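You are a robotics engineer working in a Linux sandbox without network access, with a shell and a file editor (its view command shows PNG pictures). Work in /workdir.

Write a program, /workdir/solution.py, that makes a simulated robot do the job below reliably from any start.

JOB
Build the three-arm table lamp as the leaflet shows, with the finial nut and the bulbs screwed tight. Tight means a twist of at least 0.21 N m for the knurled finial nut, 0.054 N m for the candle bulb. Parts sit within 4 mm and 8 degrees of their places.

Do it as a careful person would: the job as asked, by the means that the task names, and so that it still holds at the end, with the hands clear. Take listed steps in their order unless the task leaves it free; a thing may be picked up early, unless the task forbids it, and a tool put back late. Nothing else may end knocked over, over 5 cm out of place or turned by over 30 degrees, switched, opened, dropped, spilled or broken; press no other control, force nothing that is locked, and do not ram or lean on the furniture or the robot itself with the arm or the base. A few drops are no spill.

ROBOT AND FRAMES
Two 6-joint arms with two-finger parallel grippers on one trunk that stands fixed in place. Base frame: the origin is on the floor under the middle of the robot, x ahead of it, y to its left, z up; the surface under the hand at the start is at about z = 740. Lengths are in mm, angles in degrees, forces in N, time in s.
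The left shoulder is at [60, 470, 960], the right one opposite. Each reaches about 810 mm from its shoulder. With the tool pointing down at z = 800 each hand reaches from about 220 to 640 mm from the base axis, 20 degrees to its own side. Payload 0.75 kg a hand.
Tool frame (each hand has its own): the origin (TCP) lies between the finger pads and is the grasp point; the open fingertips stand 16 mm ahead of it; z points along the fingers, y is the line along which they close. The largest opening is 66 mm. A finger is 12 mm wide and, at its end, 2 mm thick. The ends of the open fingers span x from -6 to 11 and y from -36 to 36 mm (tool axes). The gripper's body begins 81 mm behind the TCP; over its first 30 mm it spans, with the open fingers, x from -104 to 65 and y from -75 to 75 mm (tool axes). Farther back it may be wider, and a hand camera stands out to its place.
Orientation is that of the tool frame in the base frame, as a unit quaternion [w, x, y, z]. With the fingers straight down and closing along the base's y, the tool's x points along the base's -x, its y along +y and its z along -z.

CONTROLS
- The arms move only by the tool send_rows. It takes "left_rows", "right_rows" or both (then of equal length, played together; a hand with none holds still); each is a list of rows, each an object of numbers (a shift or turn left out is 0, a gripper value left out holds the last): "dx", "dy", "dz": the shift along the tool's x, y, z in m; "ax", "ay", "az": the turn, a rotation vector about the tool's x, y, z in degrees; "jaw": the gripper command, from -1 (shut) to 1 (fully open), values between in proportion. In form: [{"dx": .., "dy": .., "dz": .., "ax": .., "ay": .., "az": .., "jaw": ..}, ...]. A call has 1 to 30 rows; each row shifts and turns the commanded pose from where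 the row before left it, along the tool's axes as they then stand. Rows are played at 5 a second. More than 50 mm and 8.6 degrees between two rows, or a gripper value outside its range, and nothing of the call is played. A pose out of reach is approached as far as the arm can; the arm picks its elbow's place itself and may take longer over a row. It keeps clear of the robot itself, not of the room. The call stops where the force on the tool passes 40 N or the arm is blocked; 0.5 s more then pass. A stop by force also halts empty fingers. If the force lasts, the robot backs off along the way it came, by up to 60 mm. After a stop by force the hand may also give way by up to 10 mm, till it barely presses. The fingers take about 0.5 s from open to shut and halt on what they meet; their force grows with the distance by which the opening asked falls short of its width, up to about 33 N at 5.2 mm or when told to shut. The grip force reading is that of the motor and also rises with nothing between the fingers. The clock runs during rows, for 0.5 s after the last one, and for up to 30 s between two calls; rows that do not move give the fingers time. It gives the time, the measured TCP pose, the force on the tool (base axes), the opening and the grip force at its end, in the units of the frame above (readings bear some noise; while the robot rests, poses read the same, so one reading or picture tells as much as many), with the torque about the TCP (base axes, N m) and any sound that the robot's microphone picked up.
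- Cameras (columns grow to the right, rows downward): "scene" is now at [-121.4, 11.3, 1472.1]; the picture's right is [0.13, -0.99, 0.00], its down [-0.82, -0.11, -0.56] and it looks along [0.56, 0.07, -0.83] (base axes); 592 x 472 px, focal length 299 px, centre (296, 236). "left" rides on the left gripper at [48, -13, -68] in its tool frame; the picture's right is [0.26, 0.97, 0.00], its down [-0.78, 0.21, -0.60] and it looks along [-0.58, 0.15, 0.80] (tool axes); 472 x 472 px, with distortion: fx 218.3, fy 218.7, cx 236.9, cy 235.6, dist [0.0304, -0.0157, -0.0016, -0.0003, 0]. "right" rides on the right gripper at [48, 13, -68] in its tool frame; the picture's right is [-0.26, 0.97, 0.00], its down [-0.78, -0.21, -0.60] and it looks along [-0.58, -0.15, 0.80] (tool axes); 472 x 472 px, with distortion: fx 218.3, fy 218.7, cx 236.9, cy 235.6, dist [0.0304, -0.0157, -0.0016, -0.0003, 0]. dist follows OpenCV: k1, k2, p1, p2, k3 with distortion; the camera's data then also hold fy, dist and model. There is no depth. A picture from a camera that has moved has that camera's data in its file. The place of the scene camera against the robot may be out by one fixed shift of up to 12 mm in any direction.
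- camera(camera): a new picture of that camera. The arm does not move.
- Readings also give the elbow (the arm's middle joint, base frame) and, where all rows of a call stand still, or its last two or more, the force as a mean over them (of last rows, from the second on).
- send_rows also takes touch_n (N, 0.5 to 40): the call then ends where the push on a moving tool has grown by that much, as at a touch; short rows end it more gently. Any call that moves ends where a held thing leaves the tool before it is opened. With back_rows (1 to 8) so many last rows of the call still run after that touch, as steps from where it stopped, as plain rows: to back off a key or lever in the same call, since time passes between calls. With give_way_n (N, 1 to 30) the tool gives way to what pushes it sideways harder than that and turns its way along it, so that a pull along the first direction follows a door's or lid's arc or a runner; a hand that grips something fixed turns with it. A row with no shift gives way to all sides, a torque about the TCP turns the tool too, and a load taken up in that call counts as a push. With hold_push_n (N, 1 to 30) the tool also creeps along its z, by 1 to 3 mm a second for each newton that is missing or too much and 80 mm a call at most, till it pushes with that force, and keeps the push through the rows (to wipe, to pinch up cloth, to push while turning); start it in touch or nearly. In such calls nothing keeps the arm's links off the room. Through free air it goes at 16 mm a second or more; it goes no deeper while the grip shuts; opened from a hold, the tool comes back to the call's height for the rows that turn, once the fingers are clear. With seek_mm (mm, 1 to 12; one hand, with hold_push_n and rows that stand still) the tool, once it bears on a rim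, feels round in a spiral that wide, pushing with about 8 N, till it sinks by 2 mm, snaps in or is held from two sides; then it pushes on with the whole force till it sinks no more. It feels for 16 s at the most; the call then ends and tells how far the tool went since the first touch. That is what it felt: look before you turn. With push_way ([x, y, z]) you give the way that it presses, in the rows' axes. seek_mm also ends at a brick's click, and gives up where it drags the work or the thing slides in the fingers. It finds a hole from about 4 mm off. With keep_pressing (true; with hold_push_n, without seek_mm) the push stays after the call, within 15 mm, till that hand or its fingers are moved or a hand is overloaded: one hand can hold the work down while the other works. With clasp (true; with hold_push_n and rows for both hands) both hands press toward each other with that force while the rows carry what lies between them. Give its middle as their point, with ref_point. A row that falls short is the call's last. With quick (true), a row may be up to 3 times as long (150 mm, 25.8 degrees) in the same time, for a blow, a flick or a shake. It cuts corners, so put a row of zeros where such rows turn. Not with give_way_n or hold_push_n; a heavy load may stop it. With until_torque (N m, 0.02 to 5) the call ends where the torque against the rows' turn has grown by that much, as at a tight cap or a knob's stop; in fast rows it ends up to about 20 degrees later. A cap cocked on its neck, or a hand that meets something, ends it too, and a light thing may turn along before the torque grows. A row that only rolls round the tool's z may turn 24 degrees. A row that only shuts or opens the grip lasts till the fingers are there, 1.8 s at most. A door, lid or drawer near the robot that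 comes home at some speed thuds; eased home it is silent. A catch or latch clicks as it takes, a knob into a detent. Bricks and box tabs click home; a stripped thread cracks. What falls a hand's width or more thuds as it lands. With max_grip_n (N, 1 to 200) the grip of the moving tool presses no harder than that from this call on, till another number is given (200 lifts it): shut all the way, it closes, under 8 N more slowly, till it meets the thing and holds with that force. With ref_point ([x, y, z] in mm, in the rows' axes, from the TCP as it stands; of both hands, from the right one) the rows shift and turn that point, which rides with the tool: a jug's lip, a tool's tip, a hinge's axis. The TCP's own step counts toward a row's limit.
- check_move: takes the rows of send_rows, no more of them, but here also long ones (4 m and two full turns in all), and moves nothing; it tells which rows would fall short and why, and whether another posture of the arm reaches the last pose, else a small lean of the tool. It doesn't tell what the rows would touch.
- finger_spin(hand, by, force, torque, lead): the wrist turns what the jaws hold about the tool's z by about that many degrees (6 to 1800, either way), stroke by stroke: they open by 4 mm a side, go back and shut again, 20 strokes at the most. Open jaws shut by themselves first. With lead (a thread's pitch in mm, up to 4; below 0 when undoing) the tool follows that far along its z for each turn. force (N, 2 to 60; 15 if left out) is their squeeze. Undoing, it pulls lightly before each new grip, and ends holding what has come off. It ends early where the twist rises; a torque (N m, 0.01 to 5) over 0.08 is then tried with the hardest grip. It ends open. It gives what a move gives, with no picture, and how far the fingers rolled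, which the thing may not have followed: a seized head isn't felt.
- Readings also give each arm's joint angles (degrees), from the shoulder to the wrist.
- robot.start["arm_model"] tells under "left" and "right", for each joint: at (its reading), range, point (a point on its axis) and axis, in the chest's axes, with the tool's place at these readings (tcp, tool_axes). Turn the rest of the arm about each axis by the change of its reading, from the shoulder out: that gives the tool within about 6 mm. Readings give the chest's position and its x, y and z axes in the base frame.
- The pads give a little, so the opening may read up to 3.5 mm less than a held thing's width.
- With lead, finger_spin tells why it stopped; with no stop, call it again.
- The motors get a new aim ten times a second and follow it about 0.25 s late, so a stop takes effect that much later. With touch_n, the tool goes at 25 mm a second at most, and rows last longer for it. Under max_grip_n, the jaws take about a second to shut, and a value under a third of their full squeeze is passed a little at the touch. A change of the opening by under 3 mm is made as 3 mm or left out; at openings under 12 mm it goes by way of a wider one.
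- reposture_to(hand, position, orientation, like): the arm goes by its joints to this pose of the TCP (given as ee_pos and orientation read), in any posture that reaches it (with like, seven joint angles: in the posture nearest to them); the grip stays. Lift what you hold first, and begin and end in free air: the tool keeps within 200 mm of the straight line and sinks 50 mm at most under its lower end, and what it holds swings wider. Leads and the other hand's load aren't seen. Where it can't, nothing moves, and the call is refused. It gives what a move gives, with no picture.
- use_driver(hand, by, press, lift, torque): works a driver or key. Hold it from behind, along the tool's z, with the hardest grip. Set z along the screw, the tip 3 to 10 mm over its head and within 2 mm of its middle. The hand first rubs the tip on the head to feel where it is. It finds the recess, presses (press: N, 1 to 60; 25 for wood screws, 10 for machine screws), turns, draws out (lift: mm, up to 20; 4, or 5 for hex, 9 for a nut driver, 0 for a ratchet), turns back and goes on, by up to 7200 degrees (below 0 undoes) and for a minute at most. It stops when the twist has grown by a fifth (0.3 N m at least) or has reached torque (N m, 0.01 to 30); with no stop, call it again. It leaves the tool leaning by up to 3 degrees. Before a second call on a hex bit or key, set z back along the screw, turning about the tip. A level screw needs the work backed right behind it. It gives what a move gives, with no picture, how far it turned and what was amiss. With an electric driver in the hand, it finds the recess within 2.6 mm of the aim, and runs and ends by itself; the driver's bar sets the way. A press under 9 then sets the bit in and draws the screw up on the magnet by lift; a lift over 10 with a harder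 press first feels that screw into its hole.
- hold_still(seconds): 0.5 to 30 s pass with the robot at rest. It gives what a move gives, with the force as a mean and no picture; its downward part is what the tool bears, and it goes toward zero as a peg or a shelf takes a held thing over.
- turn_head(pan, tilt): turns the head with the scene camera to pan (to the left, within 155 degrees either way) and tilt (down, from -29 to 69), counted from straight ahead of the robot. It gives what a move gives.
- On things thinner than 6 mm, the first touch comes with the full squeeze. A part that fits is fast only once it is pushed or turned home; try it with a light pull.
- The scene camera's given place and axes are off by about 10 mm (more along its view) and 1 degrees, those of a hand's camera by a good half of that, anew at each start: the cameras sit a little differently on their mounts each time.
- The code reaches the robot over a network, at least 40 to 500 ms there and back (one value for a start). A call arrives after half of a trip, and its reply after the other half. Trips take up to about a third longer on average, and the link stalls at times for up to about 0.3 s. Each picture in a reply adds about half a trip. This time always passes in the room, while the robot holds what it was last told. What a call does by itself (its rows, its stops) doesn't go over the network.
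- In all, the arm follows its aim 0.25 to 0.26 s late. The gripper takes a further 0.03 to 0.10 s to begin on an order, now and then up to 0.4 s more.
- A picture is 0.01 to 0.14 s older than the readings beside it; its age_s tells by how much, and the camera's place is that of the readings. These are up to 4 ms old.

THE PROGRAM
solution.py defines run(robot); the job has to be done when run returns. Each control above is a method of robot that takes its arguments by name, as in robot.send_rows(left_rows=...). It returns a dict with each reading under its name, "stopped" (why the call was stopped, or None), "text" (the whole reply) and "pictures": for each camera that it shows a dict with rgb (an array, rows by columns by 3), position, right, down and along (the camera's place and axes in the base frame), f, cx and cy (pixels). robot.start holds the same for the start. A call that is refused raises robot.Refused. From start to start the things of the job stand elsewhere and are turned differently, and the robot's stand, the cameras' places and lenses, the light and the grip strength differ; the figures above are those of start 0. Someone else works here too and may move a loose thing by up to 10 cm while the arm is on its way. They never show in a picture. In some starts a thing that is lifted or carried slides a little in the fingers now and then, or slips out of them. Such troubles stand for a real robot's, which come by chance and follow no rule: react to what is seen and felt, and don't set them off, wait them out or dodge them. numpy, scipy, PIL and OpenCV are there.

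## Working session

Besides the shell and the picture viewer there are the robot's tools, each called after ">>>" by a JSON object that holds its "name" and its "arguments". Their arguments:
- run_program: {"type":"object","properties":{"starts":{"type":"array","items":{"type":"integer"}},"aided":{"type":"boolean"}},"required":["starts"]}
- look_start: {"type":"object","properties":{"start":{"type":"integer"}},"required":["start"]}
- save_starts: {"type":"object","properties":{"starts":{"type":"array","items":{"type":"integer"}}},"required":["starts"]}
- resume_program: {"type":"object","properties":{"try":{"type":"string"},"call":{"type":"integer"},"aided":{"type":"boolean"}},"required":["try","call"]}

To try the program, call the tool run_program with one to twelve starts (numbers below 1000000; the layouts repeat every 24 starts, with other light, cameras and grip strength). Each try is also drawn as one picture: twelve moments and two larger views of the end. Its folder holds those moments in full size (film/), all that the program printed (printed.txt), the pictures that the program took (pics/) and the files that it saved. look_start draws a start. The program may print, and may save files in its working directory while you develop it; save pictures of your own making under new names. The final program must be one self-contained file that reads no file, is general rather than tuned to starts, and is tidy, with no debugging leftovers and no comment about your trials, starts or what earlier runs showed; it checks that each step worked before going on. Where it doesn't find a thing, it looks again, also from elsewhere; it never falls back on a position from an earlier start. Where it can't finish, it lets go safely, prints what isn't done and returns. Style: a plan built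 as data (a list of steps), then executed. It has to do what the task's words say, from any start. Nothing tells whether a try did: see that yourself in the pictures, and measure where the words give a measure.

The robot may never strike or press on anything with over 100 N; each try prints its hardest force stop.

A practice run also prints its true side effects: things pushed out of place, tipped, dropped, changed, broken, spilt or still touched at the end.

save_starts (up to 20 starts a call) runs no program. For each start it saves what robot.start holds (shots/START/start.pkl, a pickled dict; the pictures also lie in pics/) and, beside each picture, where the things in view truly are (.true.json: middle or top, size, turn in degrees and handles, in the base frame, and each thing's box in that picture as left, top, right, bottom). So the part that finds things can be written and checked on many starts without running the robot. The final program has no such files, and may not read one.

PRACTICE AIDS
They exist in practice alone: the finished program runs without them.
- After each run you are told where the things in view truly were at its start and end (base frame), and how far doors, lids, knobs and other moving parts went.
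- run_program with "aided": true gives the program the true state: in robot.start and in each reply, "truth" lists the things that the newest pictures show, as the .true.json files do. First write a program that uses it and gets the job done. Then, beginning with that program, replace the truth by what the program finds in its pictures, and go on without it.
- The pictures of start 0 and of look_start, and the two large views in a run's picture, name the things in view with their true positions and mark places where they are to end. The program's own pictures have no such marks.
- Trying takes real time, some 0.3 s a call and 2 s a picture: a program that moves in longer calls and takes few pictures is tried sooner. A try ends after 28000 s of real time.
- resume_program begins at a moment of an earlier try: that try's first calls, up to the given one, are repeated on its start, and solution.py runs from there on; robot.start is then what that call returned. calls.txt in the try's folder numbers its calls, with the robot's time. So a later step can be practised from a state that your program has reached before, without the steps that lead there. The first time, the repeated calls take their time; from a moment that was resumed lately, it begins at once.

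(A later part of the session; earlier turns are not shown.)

```bash
cd /workdir/dev; cat src/50_hand*
```

```text
# ------------------------------------------------------------------ moving a hand

FULL_OPENING = 66.0
JITTER = np.diag([0.07, 0.09, 0.08, 0.1, 0.1, 0.15]) ** 2 + np.outer(*[[0, 0, 0.2, 0, -0.2, 0]] * 2)   # of a stop


class Hand:
    """Drives one arm.  Its joints sag and stick, so each is aimed a little beyond where it should go."""

    def __init__(self, robot, side):
        self.robot, self.side, self.arm = robot, side, Arm(side)
        self.read(robot.start)
        self.aim = self.motors.copy()
        self.trim = np.zeros(6)                      # from the tool's reading to the camera's, which is finer
        self.way = np.zeros(6)                       # the way each joint last went
        self.lag = np.r_[np.zeros(6), np.ones(6)]    # each joint's sag, and its friction over the usual one
        self.doubt = np.diag([0.5] * 6 + [0.25] * 6) ** 2
        self.view = None                             # its camera's newest picture
        self.load = None                             # the part it holds
        self.way_out = None                          # where it can back off to from a tight place

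    def read(self, reply):
        w, *vector = reply[self.side + "_orientation"]
        T = shift(reply[self.side + "_ee_pos"])
        T[:3, :3] = Rotation.from_quat([*vector, w]).as_matrix()
        self.motors = self.arm.backward(T)
        self.opening = reply[self.side + "_gripper_width"]
        self.twist = np.array(reply[self.side + "_torque"]) @ T[:3, Z]

    @property
    def joints(self):
        return self.motors + self.trim

    @property
    def pose(self):
        return self.arm.tool(self.joints)

    @property
    def camera(self):
        return self.arm.camera(self.joints, self.arm.errors)

    def trailing(self, joints):
        """The matrix that turns `lag` into how far the joints trail their aims.  The shoulder's grows with stretch."""
        stretch = length((self.arm.links(joints)[2][:3, 3] - self.arm.shoulder)[:2])
        return np.c_[np.eye(6), np.diag(self.way * [0.08, 0.0017 * stretch, 0.3, 0.1, 0.15, 0.15])]

    def learn(self):
        """Learns from how far the joints trail at a stop in free air."""
        trailing = self.trailing(self.joints)
        gain = self.doubt @ trailing.T @ inverse(trailing @ self.doubt @ trailing.T + JITTER)
        self.lag += gain @ np.clip(self.aim - self.motors - trailing @ self.lag, -1.5, 1.5)
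        self.doubt -= gain @ trailing @ self.doubt

    def unsettle(self, degrees):
        self.doubt += np.diag([degrees] * 6 + [degrees / 10] * 6) ** 2

    def look(self):
        picture = self.robot.camera(camera=self.side)["pictures"][self.side]
        camera = shift(picture["position"])
        camera[:3, :3] = Rotation.from_matrix(np.array([picture[key] for key in ("right", "down", "along")]).T).as_matrix()
        self.trim = self.arm.backward(camera @ inverse(self.arm.given_mount)) - self.motors
        self.view = View(self.arm, picture, self.joints, self.opening)
        return self.view

    def send(self, aims, opening=None, **options):
        """Plays one row for each set of joint aims, and sets the fingers during the last ones."""
        poses = self.arm.forward(np.vstack([self.aim, aims]))
        steps = to_step(inverse(poses[:-1]) @ poses[1:]) * ([0.001] * 3 + [1] * 3)
        rows = [dict(zip(("dx", "dy", "dz", "ax", "ay", "az"), map(float, step))) for step in steps]
        if opening is not None:
            rows[max(len(rows) - 4, 0)]["jaw"] = float(min(opening / FULL_OPENING * 2 - 1, 1))
        for first in range(0, len(rows), 30):
            reply = self.robot.send_rows(**{self.side + "_rows": rows[first:first + 30]}, **options)
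            self.read(reply)
            if reply["stopped"]:
                self.aim = self.motors.copy()
                raise Trouble(f"the {self.side} hand was stopped: {reply['stopped']}")
            self.aim = aims[first:first + 30][-1].copy()

    def follow(self, path, speed=1.0, free=True, opening=None):
        """Goes along a list of joint angles, gently at both ends.  What it misses in free air, it learns from."""
        if np.isnan(path).any():
            raise Trouble(f"the {self.side} hand can't reach there")
        path = np.vstack([self.joints, path])
        poses = self.arm.forward(path)
        steps = to_step(inverse(poses[:-1]) @ poses[1:])
        cost = np.maximum(length(steps[:, :3]) / 34, length(steps[:, 3:]) / 7) / speed + 1e-6
        reach = np.r_[0, np.cumsum(cost)]
        count = int(reach[-1]) + 4
        pace = np.minimum(1, np.minimum(np.arange(1, count + 1) / 2, np.arange(count, 0, -1) ** 2 / 12))
        marks = np.cumsum(pace) / pace.sum() * reach[-1]
        rows = np.stack([np.interp(marks, reach, column) for column in path.T], 1)
        here, aims = path[0], []
        for row, ahead in zip([path[0], *rows], [rows[2], *rows[1:], rows[-1]]):
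            self.way = np.where(np.abs(ahead - here) > 0.015, np.sign(ahead - here), self.way)
            here = np.where((row - here) * self.way > 0, row, here)
            aims.append(here - self.trim + self.trailing(here) @ self.lag)
        self.unsettle(min(0.025 + 0.03 * reach[-1] * speed, 0.4))
        self.send(np.array(aims + aims[-1:]), opening)
        if free:
            self.learn()

    def trace(self, poses, speed=0.4, free=True):
        self.follow(self.arm.joints_for(poses), speed, free)

    def glide(self, T, speed=0.4, free=True):
        """Goes straight to a pose."""
        step = to_step(inverse(self.pose) @ T)
        count = int(max(length(step[:3]) / 5, length(step[3:]) / 2)) + 1
        self.trace(self.pose @ from_step(np.outer(np.arange(1, count + 1) / count, step)), speed, free)

    def twirl(self, centre, degrees, rise=0.0, speed=0.8, free=False):
        """Turns about the upright line through a point, rising by so much."""
        shares = np.linspace(0, 1, int(abs(degrees) / 4) + 2)[1:]
        self.trace(shift(0, 0, rise * shares) @ turned_about(centre, degrees * shares) @ self.pose, speed, free)

    def swing(self, corners, opening=None):
        """Goes by the joints through a list of postures."""
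        legs = [np.linspace(a, b, 20)[1:] for a, b in zip([self.joints, *corners], corners)]
        self.follow(np.vstack(legs), opening=opening)

    def open(self, opening):
        self.unsettle(0.08)
        self.send(np.tile(self.aim, (3, 1)), opening)

    def shut(self, force):
        self.unsettle(0.08)
        self.send(np.tile(self.aim, (3, 1)), 0, max_grip_n=force)
```

```bash
cd /workdir/dev; cat src/55_grasp* src/60_planner*
```

```text
# ------------------------------------------------------------------ choosing grasps

@dataclass
class Grip:
    """The fingers take a part at this height on its axis, with their tips so far beyond."""
    height: float
    depth: float
    width: float
    force: float = 200.0


GRIPS = dict(foot=Grip(117, 5, 7.4), stem=Grip(18, 10, 40), bead=Grip(15, 9, 39.5), hub=Grip(16, 8, 54.8),
             arm=Grip(0, 0, 11), cover=Grip(5, 3.3, 47), nut=Grip(5.5, 3.3, 28), pan=Grip(7, 3.8, 58.4),
             sleeve=Grip(20, 6, 29, 22), bulb=Grip(35, 5.5, 33.5, 16), shade=Grip(46, 8, 54.6, 22))
FINGERTIP = np.array([3.3, 0, 16.3])
SPINS = np.arange(0, 360, 10)


@functools.cache
def grasps_of(kind):
    """The tool's poses in a part's frame: a row for each lean of the hand, a column for each turn about the part."""
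    grip, leans = GRIPS[kind], np.arange(-135, 136, 7.5)
    if kind == "arm":
        leans, flips = np.repeat(np.arange(-15, 41, 5), 2), np.tile([0, 180], 12)
        grasps = shift(1.5, 0, 0.3 + 0.085 * np.abs(leans)) @ spin(Y, leans) @ spin(Z, flips) @ spin(X, 180) @ shift(-FINGERTIP)
        return grasps[hand_gap(carried(inverse(grasps), SHAPES[kind].skin), FULL_OPENING).min(1) > 3, None]
    lowest = 1.6 + grip.depth * np.cos(np.radians(leans)) + 5 * np.abs(np.sin(np.radians(leans)))
    leans, heights = leans[lowest < grip.height + 3], np.maximum(grip.height, lowest)[lowest < grip.height + 3]
    grasps = shift(0, 0, heights) @ spin(Y, leans) @ spin(X, 180) @ shift(UP * grip.depth - FINGERTIP)
    return spin(Z, SPINS) @ grasps[:, None]


@dataclass
class Goal:
    """Where a part is to go."""
    host: Part
    seat: np.ndarray
    entry: float = 0.0      # how far above its seat it meets the host
    period: float = 10.0    # it may be turned about its axis by any multiple of this
    turn: float = 0.0       # how far it is screwed on before it is let go

    @property
    def pose(self):
        return self.seat if self.host is None else self.host.pose @ self.seat


def raised(T, height):
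    return shift(0, 0, height) @ T


def backed(T, distance):
    return T @ shift(0, 0, -np.asarray(distance, float))


def withdrawn(T, hand):
    """Off an upright part that a hand has gripped from above, leaning toward its shoulder to stay within reach."""
    tips, lean = carried(T, FINGERTIP), 15 * unit(np.cross(UP, hand.arm.shoulder - T[:3, 3]))
    return from_step([*tips, *lean]) @ shift(-tips) @ backed(T, 55)


def taking(T, lift=45):
    """The poses by which a hand takes a part at T, and how much closer than usual it may come to things in each."""
    return [(backed(T, 65), 0), (backed(T, 30), 0), (raised(T, 5), 0), (T, 5), (raised(T, lift / 2), 0), (raised(T, lift), 0)]


def giving(T, goal):
    """The same for putting it down."""
    poses = [(raised(T, height), 0) for height in (goal.entry + 32, goal.entry + 6, goal.entry / 2 + 5, 5)] + [(T, 5)]
    if goal.turn:
        turns = np.linspace(0, goal.turn, int(abs(goal.turn) / 25) + 2)[1:]
        poses += [(turned_about(goal.pose[:3, 3], turn) @ T, 5) for turn in turns]
    return poses + [(backed(poses[-1][0], distance), 0) for distance in (20, 50)]


def strain(joints):
    """How awkward postures are: a stretched elbow, a straight wrist, a joint near its end."""
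    near_end = np.maximum(0, 12 - np.minimum(joints - JOINT_RANGE[0], JOINT_RANGE[1] - joints))
    return np.nan_to_num(near_end @ [0.5, 0.5, 1.2, 0.5, 1.2, 0.4], nan=np.inf)


class Ways:
    """What it costs each hand to go through a row of poses, for a table of grasps."""

    def __init__(self, hands, stops, width, obstacles, lean_cost, shunned):
        poses, self.slack = np.stack([pose for pose, _ in stops], -3), np.array([slack for _, slack in stops])
        dislike = lean_cost * angle_between(poses[..., 0, :3, Z], -UP)
        for T in shunned:
            alike = (length(poses[..., :3, 3] - T[:3, 3]) < 20) & (np.sum(poses[..., :3, :3] * T[:3, :3], (-1, -2)) > 2.8)
            dislike += 12 * alike.any(-1)
        self.width, self.obstacles, self.known = width, obstacles, {}
        self.joints = {hand: hand.arm.joints_for(poses) for hand in hands}
        self.least = {}
        for hand, joints in self.joints.items():
            jumps = np.abs(np.diff(joints, axis=-2)).max((-1, -2)) > 50
            self.least[hand] = np.where(jumps, np.inf, strain(joints).max(-1) + dislike)

    def costs(self, hand, row):
        """The cost of each grasp in a row of the table, and the opening that suits it."""
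        if (hand, row) not in self.known:
            costs, openings = np.full(self.least[hand].shape[1], np.inf), np.zeros(self.least[hand].shape[1])
            worth_trying = np.isfinite(self.least[hand][row])
            for room, extra in ((8, 0), (4, 7)):
                if worth_trying.any():
                    joints, opening = self.joints[hand][row, worth_trying], min(self.width + 2 * room, FULL_OPENING)
                    gaps = self.obstacles.gap(hand.arm, joints.reshape(-1, 6), opening, enough=10)
                    gaps = (gaps.reshape(joints.shape[:2]) + self.slack).min(1)
                    tight = np.where(gaps > -1, 0.6 * np.maximum(0, 9 - gaps) ** 2, np.inf)
                    tried = self.least[hand][row, worth_trying] + tight + extra
                    openings[np.flatnonzero(worth_trying)[tried < costs[worth_trying]]] = opening
                    costs[worth_trying] = np.minimum(costs[worth_trying], tried)
                    worth_trying[worth_trying] = (tight > 7) & (opening - 8 > self.width)
            self.known[hand, row] = costs, openings
        return self.known[hand, row]


@dataclass
class Transfer:
    """How a hand takes a part and puts it down."""
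    cost: float = np.inf
    hand: Hand = None
    grasp: np.ndarray = None
    spin: float = 0.0       # the part's turn about its axis at the goal
    openings: tuple = ()


def best_transfer(grasps, take, give, period, ceiling=np.inf):
    """The cheapest grasp that serves at both ends.  Without a way to take the part, it is in the hand already."""
    spins = SPINS[:grasps.shape[1]]
    mismatch = np.where((spins - spins[:, None]) % period == 0, 0, np.inf)
    rows = [(least.min() + (take.least[hand][row].min() if take else 0), hand, row)
            for hand in give.least for row, least in enumerate(give.least[hand])]
    best = Transfer(ceiling)
    for least, hand, row in sorted(rows, key=lambda entry: entry[0]):
        if least >= best.cost:
            break
        first, first_opening = take.costs(hand, row) if take else (np.where(spins == 0, 0, np.inf), 0 * spins)
        if first.min() < best.cost:
            last, last_opening = give.costs(hand, row)
            total = first[:, None] + last + mismatch
            a, b = np.unravel_index(total.argmin(), total.shape)
            if total[a, b] < best.cost:
                best = Transfer(total[a, b], hand, grasps[row, a], spins[b] - spins[a], (first_opening[a], last_opening[b]))
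    return best if best.hand else Transfer()


# ------------------------------------------------------------------ planning

# For each part: what it is mounted on, where it sits there, and how far above that it meets its host.
HOLE, SOCKET = 18.0, 82.0
MOUNTS = dict(stem=("foot", (0, 0, 36), 124), bead=("foot", (0, 0, 72), 88), hub=("foot", (0, 0, 102), 58),
              arm=("hub", (HOLE, 0, 27), 20.8), cover=("foot", (0, 0, 136), 24), nut=("foot", (0, 0, 158), 2),
              pan=("arm", (SOCKET, 0, 10), 34), sleeve=("arm", (SOCKET, 0, 13.4), 30.6),
              bulb=("arm", (SOCKET, 0, 39.3), 4.7), shade=("arm", (SOCKET, 0, 13.4), 87))
THIRDS, FACINGS = np.array([0, 120, 240]), np.arange(0, 120, 5)
FOOT_RADIUS, LAMP_RADIUS = 66.0, 116.0
EASY_TRANSFER, STOPOVER_COST = 40.0, 25.0


def excess(value, easy, limit):
    """A cost that begins where a value is no longer easy, and is 10 at its limit."""
    return 10 * np.maximum(0, (value - easy) / (limit - easy)) ** 3


def level_distance(points, others):
    """From each of the points to the nearest of the others, as seen from above."""
    return cKDTree(others[:, :2]).query(points[..., :2])[0]


def girth(part):
    return length((part.skin - part.middle)[:, :2]).max()


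class Planner:
    """Chooses hands, grasps and places.  It moves nothing."""

    def __init__(self, room, hands):
        self.room, self.hands = room, hands
        self.foot = room.of_kind("foot")[0]
        self.shunned = []       # tool poses at which something went wrong

    def spans(self, points):
        """How far the points are from each hand's shoulder, as seen from above."""
        return length((points[..., None, :] - [hand.arm.shoulder for hand in self.hands])[..., :2])

    def nearest_hand(self, point):
        return self.hands[self.spans(point).argmin()]

    def loose(self):
        return [part for part in self.room.besides([self.foot]) if part.host is None]

    # Where the lamp is built.

    def facing_costs(self, sites):
        """For each site and each bearing of the lamp's arms, how hard the sockets are to reach."""
        spans = self.spans(sites[..., None, None, :] + (HOLE + SOCKET) * spin(Z, FACINGS[:, None] + THIRDS)[..., :3, X])
        return (excess(spans.min(-1), 500, 548) + 0.2 * excess(spans.max(-1), 640, 760) + 0.002 * spans.min(-1)).sum(-1)

    def lane(self, sites):
        return np.linspace(self.foot.pose[:3, 3], sites, 12, axis=-2)

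    def blocks(self, part, sites, radius):
        """Whether a part is in the foot's lane to each site, or within a radius of the site."""
        gaps = length((self.lane(sites) - part.middle)[..., :2]) - girth(part)
        return (gaps.min(-1) < FOOT_RADIUS + 8) | (gaps[..., -1] < radius)

    def site(self):
        """Where the foot should stand for a hand to reach the nut and each bulb from straight above."""
        sites = grid_over((320, -260), (600, 260), 6, MAT_TOP).reshape(-1, 3)
        sites = sites[self.room.mat.depth(sites) > 35]
        spans, low = self.spans(sites), self.room.fixed[self.room.fixed[:, Z] < MAT_TOP + 60]
        costs = (self.facing_costs(sites).min(-1) + excess(spans.min(-1), 500, 548) + excess(spans[:, 1], 540, 620)
                 + excess(-self.room.mat.depth(sites), -FOOT_RADIUS - 5, -42)
                 + excess(-level_distance(self.lane(sites), low).min(-1), -FOOT_RADIUS - 30, -FOOT_RADIUS - 8)
                 + 0.01 * length(sites - self.foot.pose[:3, 3])
                 + sum(1.5 * self.blocks(part, sites, LAMP_RADIUS) for part in self.loose() if part.kind != "arm"))
        return sites[costs.argmin()]

    def built_at(self, site):
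        """Points on the lamp as it will stand at the site with its arms."""
        poses = dict(foot=shift(site) @ spin(Z, FACINGS[self.facing_costs(site).argmin(), None]))
        for kind in ("hub", "nut", "arm", "pan"):
            host, seat, _ = MOUNTS[kind]
            poses[kind] = poses[host] @ spin(Z, THIRDS if kind == "arm" else 0) @ shift(seat)
        return np.vstack([points for kind in poses for points in carried(poses[kind], SHAPES[kind].skin)])

    def later_points(self, part, site):
        """What will stand round a part once the lamp has its arms."""
        gone = [part, *self.room.family(self.foot), *self.room.of_kind("arm"), *self.room.of_kind("hub")]
        return np.vstack([self.room.points(gone), self.built_at(site)])

    def later_cost(self, part, pose, site):
        """How hard it will be to take the part from this pose then."""
        hands = [self.nearest_hand(site)] if part.kind == "nut" else self.hands
        ways = self.ways_to_take(part, pose, Obstacles(self.later_points(part, site), self.room.headroom), hands, part.kind == "nut")
        return best_transfer(grasps_of(part.kind), ways, ways, 360, 100).cost / 2

    def in_the_way(self, part, site):
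        """Whether a loose part would be hard to take once the lamp has its arms."""
        at_risk = part.kind == "nut" or part.kind not in ("hub", "arm") and self.blocks(part, site, 280)
        return at_risk and self.later_cost(part, part.pose, site) > 15

    def place_aside(self, part, site):
        """A place on the mat where the part is out of the way and easy to take."""
        swept = carried(shift(self.lane(site)), self.foot.shape.skin[::9])
        taken, options = np.vstack([self.room.points([part]), self.built_at(site), *swept]), []
        hands = [self.spans(site).argmin()] if part.kind == "nut" else [0, 1]
        for goal in self.free_places(part, taken, lambda spots: 0.02 * length(spots - site) + 0.01 * length(
                spots - part.middle) + excess(self.spans(spots)[:, hands].min(-1), 510, 610)):
            later = self.later_cost(part, goal.pose, site)
            if later < 14:
                options.append((later + min(self.direct(part, goal).cost, EASY_TRANSFER + STOPOVER_COST), goal))
                if options[-1][0] < 20 or len(options) == 5:
                    break
        if not options:
            raise Trouble(f"no room to set the {part.kind} aside")
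        return min(options, key=lambda option: option[0])[1]

    def free_places(self, part, taken, dislike):
        """Places on the mat that are clear of the taken points, the better ones first."""
        spots = grid_over((215, -450), (660, 450), 10, MAT_TOP).reshape(-1, 3)
        seats = [] if part.kind == "bulb" else [np.eye(4)]
        if part.kind == "bulb" or part.pose[Z, Z] < 0.5 and part.kind != "pan":
            lying = shift(0, 0, part.shape.box[1, X]) @ spin(Z, SPINS[::9]) @ spin(Y, 90) @ shift(-part.shape.middle)
            seats += list(lying)
        radius = length(carried(seats[-1], part.shape.skin)[:, :2]).max()
        room = level_distance(spots, taken[::3]) - radius
        costs = np.where((room > 10) & (self.room.mat.depth(spots) > radius + 6), dislike(spots) + excess(-room, -50, -10), np.inf)
        for _ in range(24):
            if np.isfinite(costs.min()):
                spot = spots[costs.argmin()]
                costs[length(spots - spot) < 35] = np.inf
                yield from (Goal(None, shift(spot) @ seat) for seat in seats)

    # Where the parts go.

    def mounted(self, kind):
        return [part for part in self.room.family(self.foot) if part.kind == kind]

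    def spare(self, kind):
        """The parts of a kind that are still to be mounted, or the one that is in a hand."""
        spare = [part for part in self.room.of_kind(kind) if part not in self.mounted(kind)]
        return [part for part in spare if part.host in self.hands] or spare

    def goals(self, kind):
        """The places on the lamp that may be filled next by a part of this kind."""
        host_kind, seat, entry = MOUNTS[kind]
        hosts, mounted = self.mounted(host_kind), self.mounted(kind)
        if host_kind == "arm":
            supply = self.nearest_hand(np.mean([part.middle for part in self.spare(kind)], 0))
            free = [arm for arm in hosts if not any(part.host is arm for part in mounted)]
            return [Goal(max(free, key=lambda arm: length(carried(arm.pose, seat) - supply.arm.shoulder)), shift(seat), entry)]
        if kind == "arm":
            return [Goal(hosts[0], spin(Z, turn) @ shift(seat), entry, 360) for turn in THIRDS
                    if all(abs(wrapped(turn - bearing(arm.seat[:3, 3]))) > 60 for arm in mounted)]
        if kind == "hub":
            return [Goal(self.foot, shift(seat) @ spin(Z, self.turn_to_face(self.foot)), entry, 120)]
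        return [Goal(self.foot, shift(seat), entry, turn=-220 if kind == "nut" else 0)]

    def turn_to_face(self, part):
        """How far a part on the lamp's rod is from the bearing at which the hands reach all sockets best."""
        costs = self.facing_costs(self.foot.pose[:3, 3])
        return wrapped(FACINGS[costs.argmin()] - bearing(part.pose[:3, X]), 120)

    def choose(self, kind):
        """The easiest of the spare parts of a kind, with its goal and what taking it there costs."""
        return min([(self.direct(part, goal).cost, part, goal) for part in self.spare(kind) for goal in self.goals(kind)],
                   key=lambda option: option[0])

    def turn_for_arm(self):
        """How far to turn the hub so that the next arm goes in easily."""
        hub, costs = self.mounted("hub")[0], {}
        seat = hub.seat
        for turn in (0, -30, 30, -60, 60, -90, 90, -120, 120):
            if min(costs.values(), default=np.inf) > 18 + abs(turn) / 20:
                hub.seat = seat @ spin(Z, turn)
                costs[turn] = self.choose("arm")[0] + (turn != 0) * (12 + abs(turn) / 20)
        hub.seat = seat
        return min(costs, key=costs.get)

    # How they get there.

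    def ways_to_take(self, part, pose, obstacles, hands=None, upright=False):
        return Ways(hands or self.hands, taking(pose @ grasps_of(part.kind)), GRIPS[part.kind].width, obstacles,
                    0.9 if upright else 0.08, self.shunned)

    def ways_to_give(self, part, goal, grasps, hands):
        return Ways(hands, giving(goal.pose @ grasps, goal), GRIPS[part.kind].width, self.room.obstacles([part]),
                    1.5 if goal.turn else 0.04, self.shunned)

    def direct(self, part, goal, ceiling=np.inf):
        """The best transfer of a part, from the hand or from where it lies, straight to a goal."""
        if part.host in self.hands:
            grasps = spin(Z, SPINS)[None] @ inverse(part.seat)
            return best_transfer(grasps, None, self.ways_to_give(part, goal, grasps, [part.host]), goal.period, ceiling)
        grasps, take = grasps_of(part.kind), self.ways_to_take(part, part.pose, self.room.obstacles([part]))
        return best_transfer(grasps, take, self.ways_to_give(part, goal, grasps, self.hands), goal.period, ceiling)

    def next_leg(self, part, goal):
        """How to move a part toward a goal, and where to: there, or to a place where it can be taken anew."""
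        best, leg = self.direct(part, goal), goal
        if best.cost > EASY_TRANSFER and part.kind != "arm":
            grasps, obstacles, total = grasps_of(part.kind), self.room.obstacles([part]), best.cost
            give = self.ways_to_give(part, goal, grasps, self.hands)
            hands = self.spans(part.middle).argmin(), self.spans(goal.pose[:3, 3]).argmin()
            for stop in self.free_places(part, self.room.points([part]), lambda spots: excess(
                    self.spans(spots)[:, hands], 480, 680).sum(1) + 0.01 * length(spots - part.middle)):
                first = self.direct(part, stop, total - STOPOVER_COST)
                if first.hand:
                    take = self.ways_to_take(part, stop.pose, obstacles)
                    second = best_transfer(grasps, take, give, goal.period, total - STOPOVER_COST - first.cost)
                    if second.hand:
                        best, leg, total = first, stop, first.cost + second.cost + STOPOVER_COST
                if total < STOPOVER_COST + EASY_TRANSFER and leg is not goal:
                    break
        if not best.hand:
            raise Trouble(f"no way to bring the {part.kind} to its place")
        return best, leg

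    def handle(self, handles, moved, motions):
        """By which of the handles, and how, a hand can take part of the lamp through a row of motions."""
        obstacles, options = self.room.obstacles(self.room.family(moved)), []
        for part in handles:
            T = part.pose @ grasps_of(part.kind)
            stops = [backed(T, 65), backed(T, 30), *(motion @ T for motion in motions[::4]), backed(motions[-1] @ T, 50)]
            ways = Ways(self.hands, [(pose, 0) for pose in stops], GRIPS[part.kind].width, obstacles, 0.08, self.shunned)
            options.append((part, best_transfer(grasps_of(part.kind), ways, ways, 360)))
        part, transfer = min(options, key=lambda option: option[1].cost)
        if not transfer.hand:
            raise Trouble(f"no way to move the {moved.kind}")
        return part, transfer

    # Where to look from.

    def viewpoint(self, hand, goal, T):
        """A pose near T from which the camera sees the goal past the held part, and not as it will on the way down."""
        part, view, entry = hand.load, hand.view, carried(goal.pose, UP * goal.entry)
        marks = goal.host.skin[np.argsort(length(goal.host.skin - entry))[:150:3]]
        offsets = np.array(list(itertools.product(range(-44, 45, 22), range(-44, 45, 22), (0, 25))))
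        joints = hand.arm.joints_for(shift(offsets) @ T)
        usable = strain(joints) < max(4, strain(hand.arm.joints_for(T)))
        usable[usable] = self.room.obstacles([part]).gap(hand.arm, joints[usable], hand.opening, part.seat_skin) > 12
        eye = carried(T @ inverse(view.tool), view.eye) - entry
        worth = np.minimum(angle_between(eye + offsets, eye - 25 * UP), 28) / 28 - 0.004 * length(offsets)
        for k in np.flatnonzero(usable):
            points = carried(view.tool @ inverse(T), marks - offsets[k])
            worth[k] += 2 * np.mean(view.shows(view.pixels(points)) & ~hidden(view.eye, points, part.shape, view.tool @ part.seat))
        return shift(offsets[np.where(usable, worth, -1).argmax()]) @ T if usable.any() else T

    def outlooks(self, hand, point, count, distance=150):
        """Postures from which the camera sees a point from different sides."""
        leans = np.arange(-45, 46, 15)[:, None]
        poses = (shift(point) @ spin(Z, SPINS[::3]) @ spin(Y, leans + 180) @ shift(0.45 * distance, 0, -distance)).reshape(-1, 4, 4)
        joints = hand.arm.joints_for(poses)
        joints = joints[strain(joints) < 4]
        if len(joints):
            joints = joints[self.room.obstacles().gap(hand.arm, joints, FULL_OPENING) > 25]
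        eyes, chosen = hand.arm.camera(joints, hand.arm.errors)[:, :3, 3], []
        worth = 150 - angle_between(eyes - point, UP)
        for _ in range(min(count, len(joints))):
            chosen.append(np.argmax(worth - 0.08 * effort(joints, joints[chosen[-1]] if chosen else hand.joints)))
            worth = np.minimum(worth, length(eyes - eyes[chosen[-1]]))
        return joints[chosen]
```

```bash
cd /workdir/dev; cat src/30_view* src/40_fit* src/45_room*
```

```text
# ------------------------------------------------------------------ pictures

class View:
    """A picture from a hand's camera, with the arm's readings at that moment."""

    def __init__(self, arm, picture, joints, opening):
        self.arm, self.joints, self.opening = arm, joints, opening
        self.rgb = np.ascontiguousarray(picture["rgb"], np.uint8)
        self.focal = np.array([picture["f"], picture.get("fy", picture["f"])], float)
        self.centre = np.array([picture["cx"], picture["cy"]], float) - 0.5
        self.distortion = np.array(picture.get("dist", np.zeros(5)), float)
        self.size = np.array(self.rgb.shape[1::-1])
        self.place()

    def place(self):
        self.tool = self.arm.tool(self.joints)
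        self.camera = self.arm.camera(self.joints, self.arm.errors)
        self.eye, self.fingers = self.camera[:3, 3], None

    def pixels(self, points):
        """Where points of the room lie in the picture; far outside if they are behind the camera."""
        local = (points - self.eye) @ self.camera[:3, :3]
        x, y = np.moveaxis(local[..., :2] / np.maximum(local[..., 2:], 1e-3), -1, 0)
        k1, k2, p1, p2, _ = self.distortion
        r2 = np.minimum(x * x + y * y, 2.5)
        scale = 1 + k1 * r2 + k2 * r2 * r2
        bent = np.stack([x * scale + 2 * p1 * x * y + p2 * (r2 + 2 * x * x),
                         y * scale + 2 * p2 * x * y + p1 * (r2 + 2 * y * y)], -1)
        return np.where((local[..., 2:] > 5) & (r2[..., None] < 2.5), bent * self.focal + self.centre, -1e3)

    def slopes(self, pixels):
        """The lines of sight through pixels, as x and y per unit of depth in the camera's frame."""
        matrix = np.array([[self.focal[0], 0, self.centre[0]], [0, self.focal[1], self.centre[1]], [0, 0, 1]])
        return cv2.undistortPoints(np.asarray(pixels, float).reshape(-1, 1, 2), matrix, self.distortion)[:, 0]

    def rays(self, pixels):
        slopes = self.slopes(pixels)
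        return unit(np.c_[slopes, np.ones(len(slopes))] @ self.camera[:3, :3].T)

    def hand_distance(self):
        """For every fourth pixel, how far away the hand's own fingers are; infinite where they don't show."""
        if self.fingers is None:
            grid = np.stack(np.meshgrid(*[np.arange(0, size + 3, 4) for size in self.size]), -1)
            rays = self.rays(grid) @ self.tool[:3, :3]
            eye, nearest = carried(inverse(self.tool), self.eye), np.full(len(rays), np.inf)
            for side, (normals, offsets) in itertools.product((1, -1), FINGER_WALLS):
                mirror = np.array([1, side, 1])
                room = offsets + 0.9 - normals @ (eye * mirror - [0, self.opening / 2, 0])
                speed = (rays * mirror) @ normals.T + 1e-12
                first, last = np.where(speed < 0, room / speed, 0).max(1), np.where(speed > 0, room / speed, 1e3).min(1)
                nearest = np.where(first < last, np.minimum(nearest, first), nearest)
            self.fingers = cv2.erode(nearest.reshape(grid.shape[:2]).astype(np.float32), np.ones((2, 2)), anchor=(0, 0))
        return self.fingers

    def shows(self, pixels, distance=np.inf):
        """Whether something at these pixels, so far away, is in the picture and not behind a finger."""
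        inside = ((pixels > 2) & (pixels < self.size - 3)).all(-1)
        cell = np.where(inside[..., None], pixels // 4, 0).astype(int)
        return inside & (self.hand_distance()[cell[..., 1], cell[..., 0]] >= distance)

    def colours(self, pixels):
        """Red, green and blue at a table of pixels."""
        return cv2.remap(self.rgb, pixels.astype(np.float32), None, cv2.INTER_LINEAR) * self.arm.balance


def ramp(value, zero, one):
    return np.clip((value - zero) / (one - zero), 0, 1)


def stuff_map(rgb):
    """For each colour in a table, how well it fits each kind of stuff."""
    hue, saturation, value = np.moveaxis(cv2.cvtColor(rgb / np.float32(255), cv2.COLOR_RGB2HSV), -1, 0)
    red = (hue + 180) % 360 - 180
    yellow = ramp(hue, 28, 36) * ramp(hue, 80, 66)
    fits = np.zeros((STUFFS,) + hue.shape, np.float32)
    fits[FELT] = ramp(hue, 75, 95) * ramp(hue, 170, 158) * ramp(saturation, 0.07, 0.13)
    fits[BRASS] = yellow * np.maximum(ramp(saturation + (hue - 42) * 0.022, 0.56, 0.7), ramp(value, 0.85, 0.95))
    fits[BRASS] = np.maximum(fits[BRASS], 0.8 * ramp(value, 0.82, 0.92) * ramp(hue, 150, 100))
    fits[BLUE] = ramp(hue, 186, 194) * ramp(hue, 240, 225) * ramp(saturation, 0.15, 0.3)
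    fits[PINK] = ramp(red, -50, -35) * ramp(red, 22, 12) * ramp(saturation, 0.08, 0.16) * ramp(value, 0.08, 0.15)
    fits[CLOTH] = ramp(hue, 158, 168) * ramp(hue, 315, 300) * ramp(saturation, 0.15, 0.28)
    fits[WHITE] = ramp(saturation, 0.42, 0.3) * ramp(value, 0.15, 0.28) * np.prod(1 - fits[[FELT, PINK, CLOTH]], 0)
    fits[BLACK] = np.maximum(ramp(value, 0.33, 0.2) * ramp(saturation * value, 0.07, 0.04), ramp(value, 0.2, 0.12))
    fits[STEEL] = ramp(saturation, 0.45, 0.3) * (1 - 0.7 * fits[FELT])
    fits[WOOD] = ramp(hue, 20, 26) * ramp(hue, 48, 42) * ramp(saturation, 0.25, 0.35) * ramp(saturation, 0.85, 0.72)
    return fits


# ------------------------------------------------------------------ measuring parts in pictures

@dataclass
class Lines:
    """Points on the lines of some parts that should show in one view."""
    view: View
    points: np.ndarray
    normals: np.ndarray     # across the lines, in the picture
    stuff: np.ndarray       # before and beyond each line


def hidden(eye, points, shape, pose):
    """Which of the points a shape hides from the eye."""
    ways, to_middle = points - eye, carried(pose, shape.middle) - eye
    behind = length(np.cross(unit(ways), to_middle)) < shape.reach
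    if behind.any():
        back = inverse(pose)
        behind[behind] = shape.meets(carried(back, eye), carried(back, points[behind]))[1] < length(ways[behind]) - 1
    return behind


def sight(view, placed, others):
    """The lines that a view should show of the placed shapes, which the others may hide."""
    found = []
    for shape, pose in placed:
        eye = carried(inverse(pose), view.eye)
        points, across, stuff = shape.edges(eye, max(2.5 * length(eye - shape.middle) / view.focal[0], 2.5))
        found.append((carried(pose, points), across @ pose[:3, :3].T, stuff, np.full(len(points), len(found))))
    points, across, stuff, owner = map(np.concatenate, zip(*found))
    pixels = view.pixels(points)
    along = unit(view.pixels(points + 0.5 * np.cross(across, unit(points - view.eye))) - pixels)
    normals = along[:, ::-1] * [1, -1]
    normals *= np.sign(np.sum(normals * (view.pixels(points + 0.5 * across) - pixels), 1))[:, None]
    shown = view.shows(pixels, length(points - view.eye))
    for k, (shape, pose) in enumerate([*placed, *others]):
        at_risk = shown & (owner != k)
        shown[at_risk] = ~hidden(view.eye, points[at_risk], shape, pose)
    return Lines(view, points[shown], normals[shown], stuff[shown])


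def find_edges(lines, pixels, reach):
    """Searches across each line: the offsets of the edges met, in pixels, and how well each fits the line."""
    offsets = np.arange(-reach - 2.0, reach + 2.1, 0.5)
    across = pixels[:, None] + offsets[:, None] * lines.normals[:, None]
    along = lines.normals[:, None, ::-1] * [1, -1]
    strips = [lines.view.colours(across + side * along) for side in (-1, 0, 1)]
    middle = sum(strips) / 3
    rise = length(middle[:, 5:-3] - middle[:, 3:-5])
    sideways = length(strips[2] - strips[0])[:, 4:-4] / 2
    before, at, after = rise[:, :-2], rise[:, 1:-1], rise[:, 2:]
    peak = (at > before) & (at >= after)
    places = offsets[5:-5] + 0.25 * np.where(peak, (after - before) / np.maximum(2 * at - before - after, 1e-6), 0)
    worth = peak * ramp(at, 2, 9) * ramp(sideways[:, 1:-1] / (at + 1e-6), 0.9, 0.45) * (0.75 + 0.25 * ramp(at, 9, 40))
    fits = stuff_map(middle)
    for side, (own, far) in enumerate([(slice(2, -8), slice(8, -2)), (slice(8, -2), slice(2, -8))]):
        stuff, border = lines.stuff[:, side], lines.stuff[:, :1] != lines.stuff[:, 1:]
        match = fits[stuff, np.arange(len(pixels))]
        worth *= np.where(stuff[:, None] == NOTHING, 1, np.where(
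            border, (0.3 + 0.7 * match[:, own]) * (1 - 0.5 * match[:, far]), 0.7 + 0.3 * match[:, own]))
    return places, worth


@dataclass
class Fit:
    step: np.ndarray        # from where the parts were thought to be to where they are seen, along the given axes
    motion: np.ndarray      # the same in the room
    support: float          # the share of their lines that were met by fitting edges
    evidence: float         # how many more points on their lines were met than would be by chance


SWELL, SHAKE = 0.45, 0.3     # how far outlines may seem swollen, in pixels, and earlier pictures be out of place, in mm


def fit(parts, views, axes, spread, others=(), reaches=(5, 2.5, 1.2), leap=np.zeros(6)):
    """Moves parts as one till their lines lie on edges in the pictures, the last picture above all.

    They may be off by `spread` along and about the `axes`, after a first leap.
    `reaches` tells how far, in pixels, each round searches.
    """
    spread = np.r_[np.maximum(spread, 1e-3), SWELL, [SHAKE] * (3 * len(views) - 3), [1e-3] * 3]
    prior = np.r_[leap, np.zeros(len(spread) - 6)]
    unknown, back, nudges = prior.copy(), inverse(axes), 0.05 * np.vstack([np.zeros(6), np.eye(6)])
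    others, sighted = [(part.shape, part.pose) for part in others], None
    for reach in reaches:
        motion = axes @ from_step(unknown[:6]) @ back
        if sighted is None or length(to_step(back @ inverse(sighted) @ motion @ axes)) > 2.5:
            sighted, placed = motion, [(part.shape, motion @ part.pose) for part in parts]
            seen = [(7 + 3 * k, sight(view, placed, others)) for k, view in enumerate(views)]
        found = []
        for k, lines in seen:
            if len(lines.points) > 3:
                nudged = axes @ shift(unknown[k:k + 3]) @ from_step(unknown[:6] + nudges) @ back
                pixels = lines.view.pixels(carried(nudged @ inverse(sighted), lines.points))
                slopes = np.zeros((len(lines.points), len(spread)))
                slopes[:, :6] = np.sum((pixels[1:] - pixels[0]) * lines.normals, -1).T / 0.05
                slopes[:, 6], slopes[:, k:k + 3] = (lines.stuff == NOTHING) @ [-1, 1], slopes[:, :3]
                edges = find_edges(lines, pixels[0] + unknown[6] * slopes[:, 6:7] * lines.normals, reach + 1.5)
                found.append((slopes, *edges, np.where(np.diff(lines.stuff), 1, 0.4)))
        if not found:
            return Fit(np.zeros(6), np.eye(4), 0.0, 0)
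        slopes, places, worth, weights = map(np.vstack, zip(*found))
        change = np.zeros(len(spread))
        for width in np.geomspace(reach, max(0.45, reach / 3.5), 6):
            miss = places - (slopes @ change)[:, None]
            pull = worth * np.exp(-0.5 * (miss / width) ** 2)
            pull /= (pull.sum(1, keepdims=True) + 0.25) * (2.4 * width) ** 2
            information = slopes.T @ (slopes * pull.sum(1, keepdims=True)) + np.diag(spread ** -2.0)
            change += np.linalg.solve(information, slopes.T @ (pull * miss).sum(1) - (unknown + change - prior) / spread ** 2)
        unknown += change
    met = (worth * np.exp(-0.5 * ((places - (slopes @ change)[:, None]) / 0.8) ** 2)).max(1)
    support = np.average(met, weights=weights[:, 0]) * ramp(len(met), 10, 40)
    return Fit(unknown[:6], axes @ from_step(unknown[:6]) @ back, support, (met - 0.1) @ weights[:, 0])


def leaps_along(*spans):
    """Leaps on a grid; each span is one of the six ways to move, and the amounts to try."""
    return [sum(np.eye(6)[way] * amount for (way, _), amount in zip(spans, amounts))
            for amounts in itertools.product(*[amounts for _, amounts in spans])]


def best_fit(parts, views, axes, spread, others, leaps, enough):
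    """Fits the parts where they should be, and also after each of the leaps if that isn't borne out well enough."""
    best = fit(parts, views, axes, spread, others, (7, 4, 2, 1.2))
    if best.support < enough and leaps:
        tried = [fit(parts, views[-1:], axes, 1.5 * np.array(spread), others, (9, 4, 2), leap) for leap in leaps]
        other = fit(parts, views, axes, spread, others, (4, 2, 1.2), max(tried, key=lambda found: found.support).step)
        if other.support > best.support + 0.05:
            return other
    return best


# ------------------------------------------------------------------ keeping clear of things

def corners_of(low, high):
    return np.array(list(itertools.product(*zip(low, high))), float)


# The hand behind its fingers, as boxes in the tool frame: rail, body, camera and the housing opposite it.
HAND_BOXES = np.array([[(-30, -75, -112), (30, 75, -80)], [(-36, -33, -200), (36, 33, -80)],
                       [(30, -28, -92), (65, 28, -63)], [(-115, -26, -150), (-36, 26, -80)]], float)
HAND_CORNERS = np.vstack([corners_of(*box) for box in HAND_BOXES])
FINGER_CORNERS = np.vstack([corners_of((x0, y0, z), (x1, y1, z)) for z, x0, x1, y0, y1 in FINGER])
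FINGER_PLANES = np.unique(ConvexHull(FINGER_CORNERS).equations.round(4), axis=0).astype(np.float32)
BODY_ALLOWANCE, LINK_RADIUS = 2.0, 45.0


def hand_gap(local, opening):
    """How far points of the tool frame are from the hand, at least."""
    local = local.astype(np.float32)
    mirrored = np.stack([local[..., X], np.abs(local[..., Y]) - opening / 2, local[..., Z]])
    gap = (np.tensordot(FINGER_PLANES[:, :3], mirrored, 1).T + FINGER_PLANES[:, 3]).T.max(0)
    for low, high in HAND_BOXES.astype(np.float32):
        beyond = [np.maximum(low[k] - local[..., k], local[..., k] - high[k]) for k in range(3)]
        gap = np.minimum(gap, np.maximum.reduce(beyond) - BODY_ALLOWANCE)
    return gap


def hand_corners(opening):
    finger = FINGER_CORNERS + [0, opening / 2, 0]
    return np.vstack([finger, finger * [1, -1, 1], HAND_CORNERS + [0, 0, BODY_ALLOWANCE]])


class Obstacles:
    """Points that a hand has to keep away from, sorted into cells."""

    CELL, FAR = 14.0, 30.0

    def __init__(self, points, headroom):
        self.headroom, self.tree = headroom, cKDTree(points)
        cells = np.floor(points / self.CELL).astype(int)
        keys = (cells - cells.min(0)) @ [1, 1000, 1000000]
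        order = np.argsort(keys, kind="stable")
        _, first, counts = np.unique(keys[order], return_index=True, return_counts=True)
        self.centres = (cells[order[first]] + 0.5) * self.CELL
        self.members = points[order[first[:, None] + (np.arange(28) / 28 * counts[:, None]).astype(int)]]

    def gap(self, arm, joints, opening, load=None, enough=FAR):
        """The smallest gap at each of these postures, up to what is enough.  The load is points in the tool frame."""
        _, elbow, wrist, tool = (arm.stand(arm.errors) @ link for link in arm.links(joints + arm.errors[:6]))
        corners = carried(tool, hand_corners(opening))
        gaps = np.minimum(self.headroom(corners).min(1), enough)
        reach = enough + self.CELL * 0.87
        near = np.flatnonzero(((self.centres > corners.min((0, 1)) - reach) & (self.centres < corners.max((0, 1)) + reach)).all(1))
        back = inverse(tool)
        posture, cell = np.nonzero(hand_gap(carried(back, self.centres[near]), opening) < reach)
        if len(cell):
            np.minimum.at(gaps, posture, hand_gap(carried(back[posture], self.members[near[cell]]), opening).min(1))
        forearm = np.linspace(elbow[:, :3, 3], wrist[:, :3, 3], 8, axis=1)
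        gaps = np.minimum(gaps, self.tree.query(forearm, distance_upper_bound=enough + LINK_RADIUS)[0].min(1) - LINK_RADIUS)
        if load is not None:
            points = carried(tool, load)
            gaps = np.minimum(gaps, self.headroom(points).min(1))
            gaps = np.minimum(gaps, self.tree.query(points, distance_upper_bound=enough)[0].min(1) - 2)
        return gaps


def effort(joints, others):
    """About how far, in mm, the hand sweeps between two postures."""
    return length((joints - others) * [8, 8, 6, 2.5, 3.5, 1.5])


def stops_between(arm, ends):
    """Postures that a way between two others might go through: above each end, nearer the shoulder, and high up."""
    poses = arm.tool(ends)
    inward = unit((arm.shoulder - poses[:, :3, 3]) * [1, 1, 0])
    stops = [arm.joints_for(shift(inward * back + UP * lift) @ poses)
             for lift, back in itertools.product((0, 35, 80, 140, 200), (0, 50, 120, 200)) if lift or back]
    for step in np.random.default_rng(0).normal([0, 0, 90, 0, 0, 0], [45, 45, 35, 15, 15, 10], (25, 6)):
        stops.append(arm.joints_for(shift(poses[:, :3, 3]) @ from_step(step) @ shift(-poses[:, :3, 3]) @ poses))
    for turn, stretch in itertools.product(np.linspace(*np.sort(ends[:, 0]) + [-12, 12], 5), (-25, -5, 15)):
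        stops.append([[turn, stretch, 85 - stretch, *ends[:, 3:].mean(0)], [turn, stretch, 85 - stretch, 0, 80, 0]])
    stops = np.vstack(stops)
    return stops[~np.isnan(stops).any(1)]


def plan_route(arm, start, goal, gap_at, margin=16.0):
    """The corners of a way between two postures on which `gap_at` stays above the margin, or else a smaller one."""
    nodes, known = np.array([start, goal]), {}
    at_ends = np.maximum(gap_at(nodes), -3)

    def free(i, j):
        if (i, j) not in known:
            span = effort(nodes[i], nodes[j])
            along = np.linspace(0, span, int(span / 18) + 3)[1:-1]
            needed = np.full(len(along), margin)
            for end, index, distance in ((0, i, along), (1, j, span - along)):
                if index == end:
                    needed = np.minimum(needed, at_ends[end] - 1.5 + 0.08 * distance)
            way = nodes[i] + np.outer(along / max(span, 1e-6), nodes[j] - nodes[i])
            known[i, j] = i == j or all((gap_at(way[k::3]) >= needed[k::3]).all() for k in range(min(3, len(way))))
        return known[i, j]

    if free(0, 1):
        return nodes[1:]
    stops = stops_between(arm, nodes)
    nodes = np.vstack([nodes, stops[gap_at(stops) >= margin + 3]])
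    costs = effort(nodes[2:, None], nodes[2:]) + effort(start, nodes[2:])[:, None] + effort(goal, nodes[2:])
    for i, j in np.column_stack(np.unravel_index(np.argsort(costs, None), costs.shape)) + 2:
        if len(known) > 300:
            break
        if known.get((j, 1), True) and free(0, i) and free(j, 1) and free(i, j):
            return nodes[[i, j, 1]]
    if margin > 5:
        return plan_route(arm, start, goal, gap_at, margin / 2)
    raise Trouble("there is no free way for the arm")


class Room:
    """What stands on the table."""

    def __init__(self, mat, parts, fixed):
        self.mat, self.parts, self.fixed = mat, parts, fixed

    def headroom(self, points):
        """How far the points are from the table, the mat, the robot's platform and its mast."""
        x, y, z = np.moveaxis(points, -1, 0)
        return np.minimum.reduce([z - self.mat.floor(points), np.maximum(x - 170, z - 860), np.maximum(x - 80, abs(y) - 260)])

    def family(self, part):
        """A part with all that is mounted on it."""
        return [part] + [kin for other in self.parts if other.host is part for kin in self.family(other)]

    def of_kind(self, kind):
        return [part for part in self.parts if part.kind == kind]

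    def besides(self, parts):
        return [part for part in self.parts if part not in parts and not part.lost]

    def points(self, without=()):
        return np.vstack([self.fixed] + [part.skin for part in self.besides(without)])

    def obstacles(self, without=()):
        return Obstacles(self.points(without), self.headroom)
```

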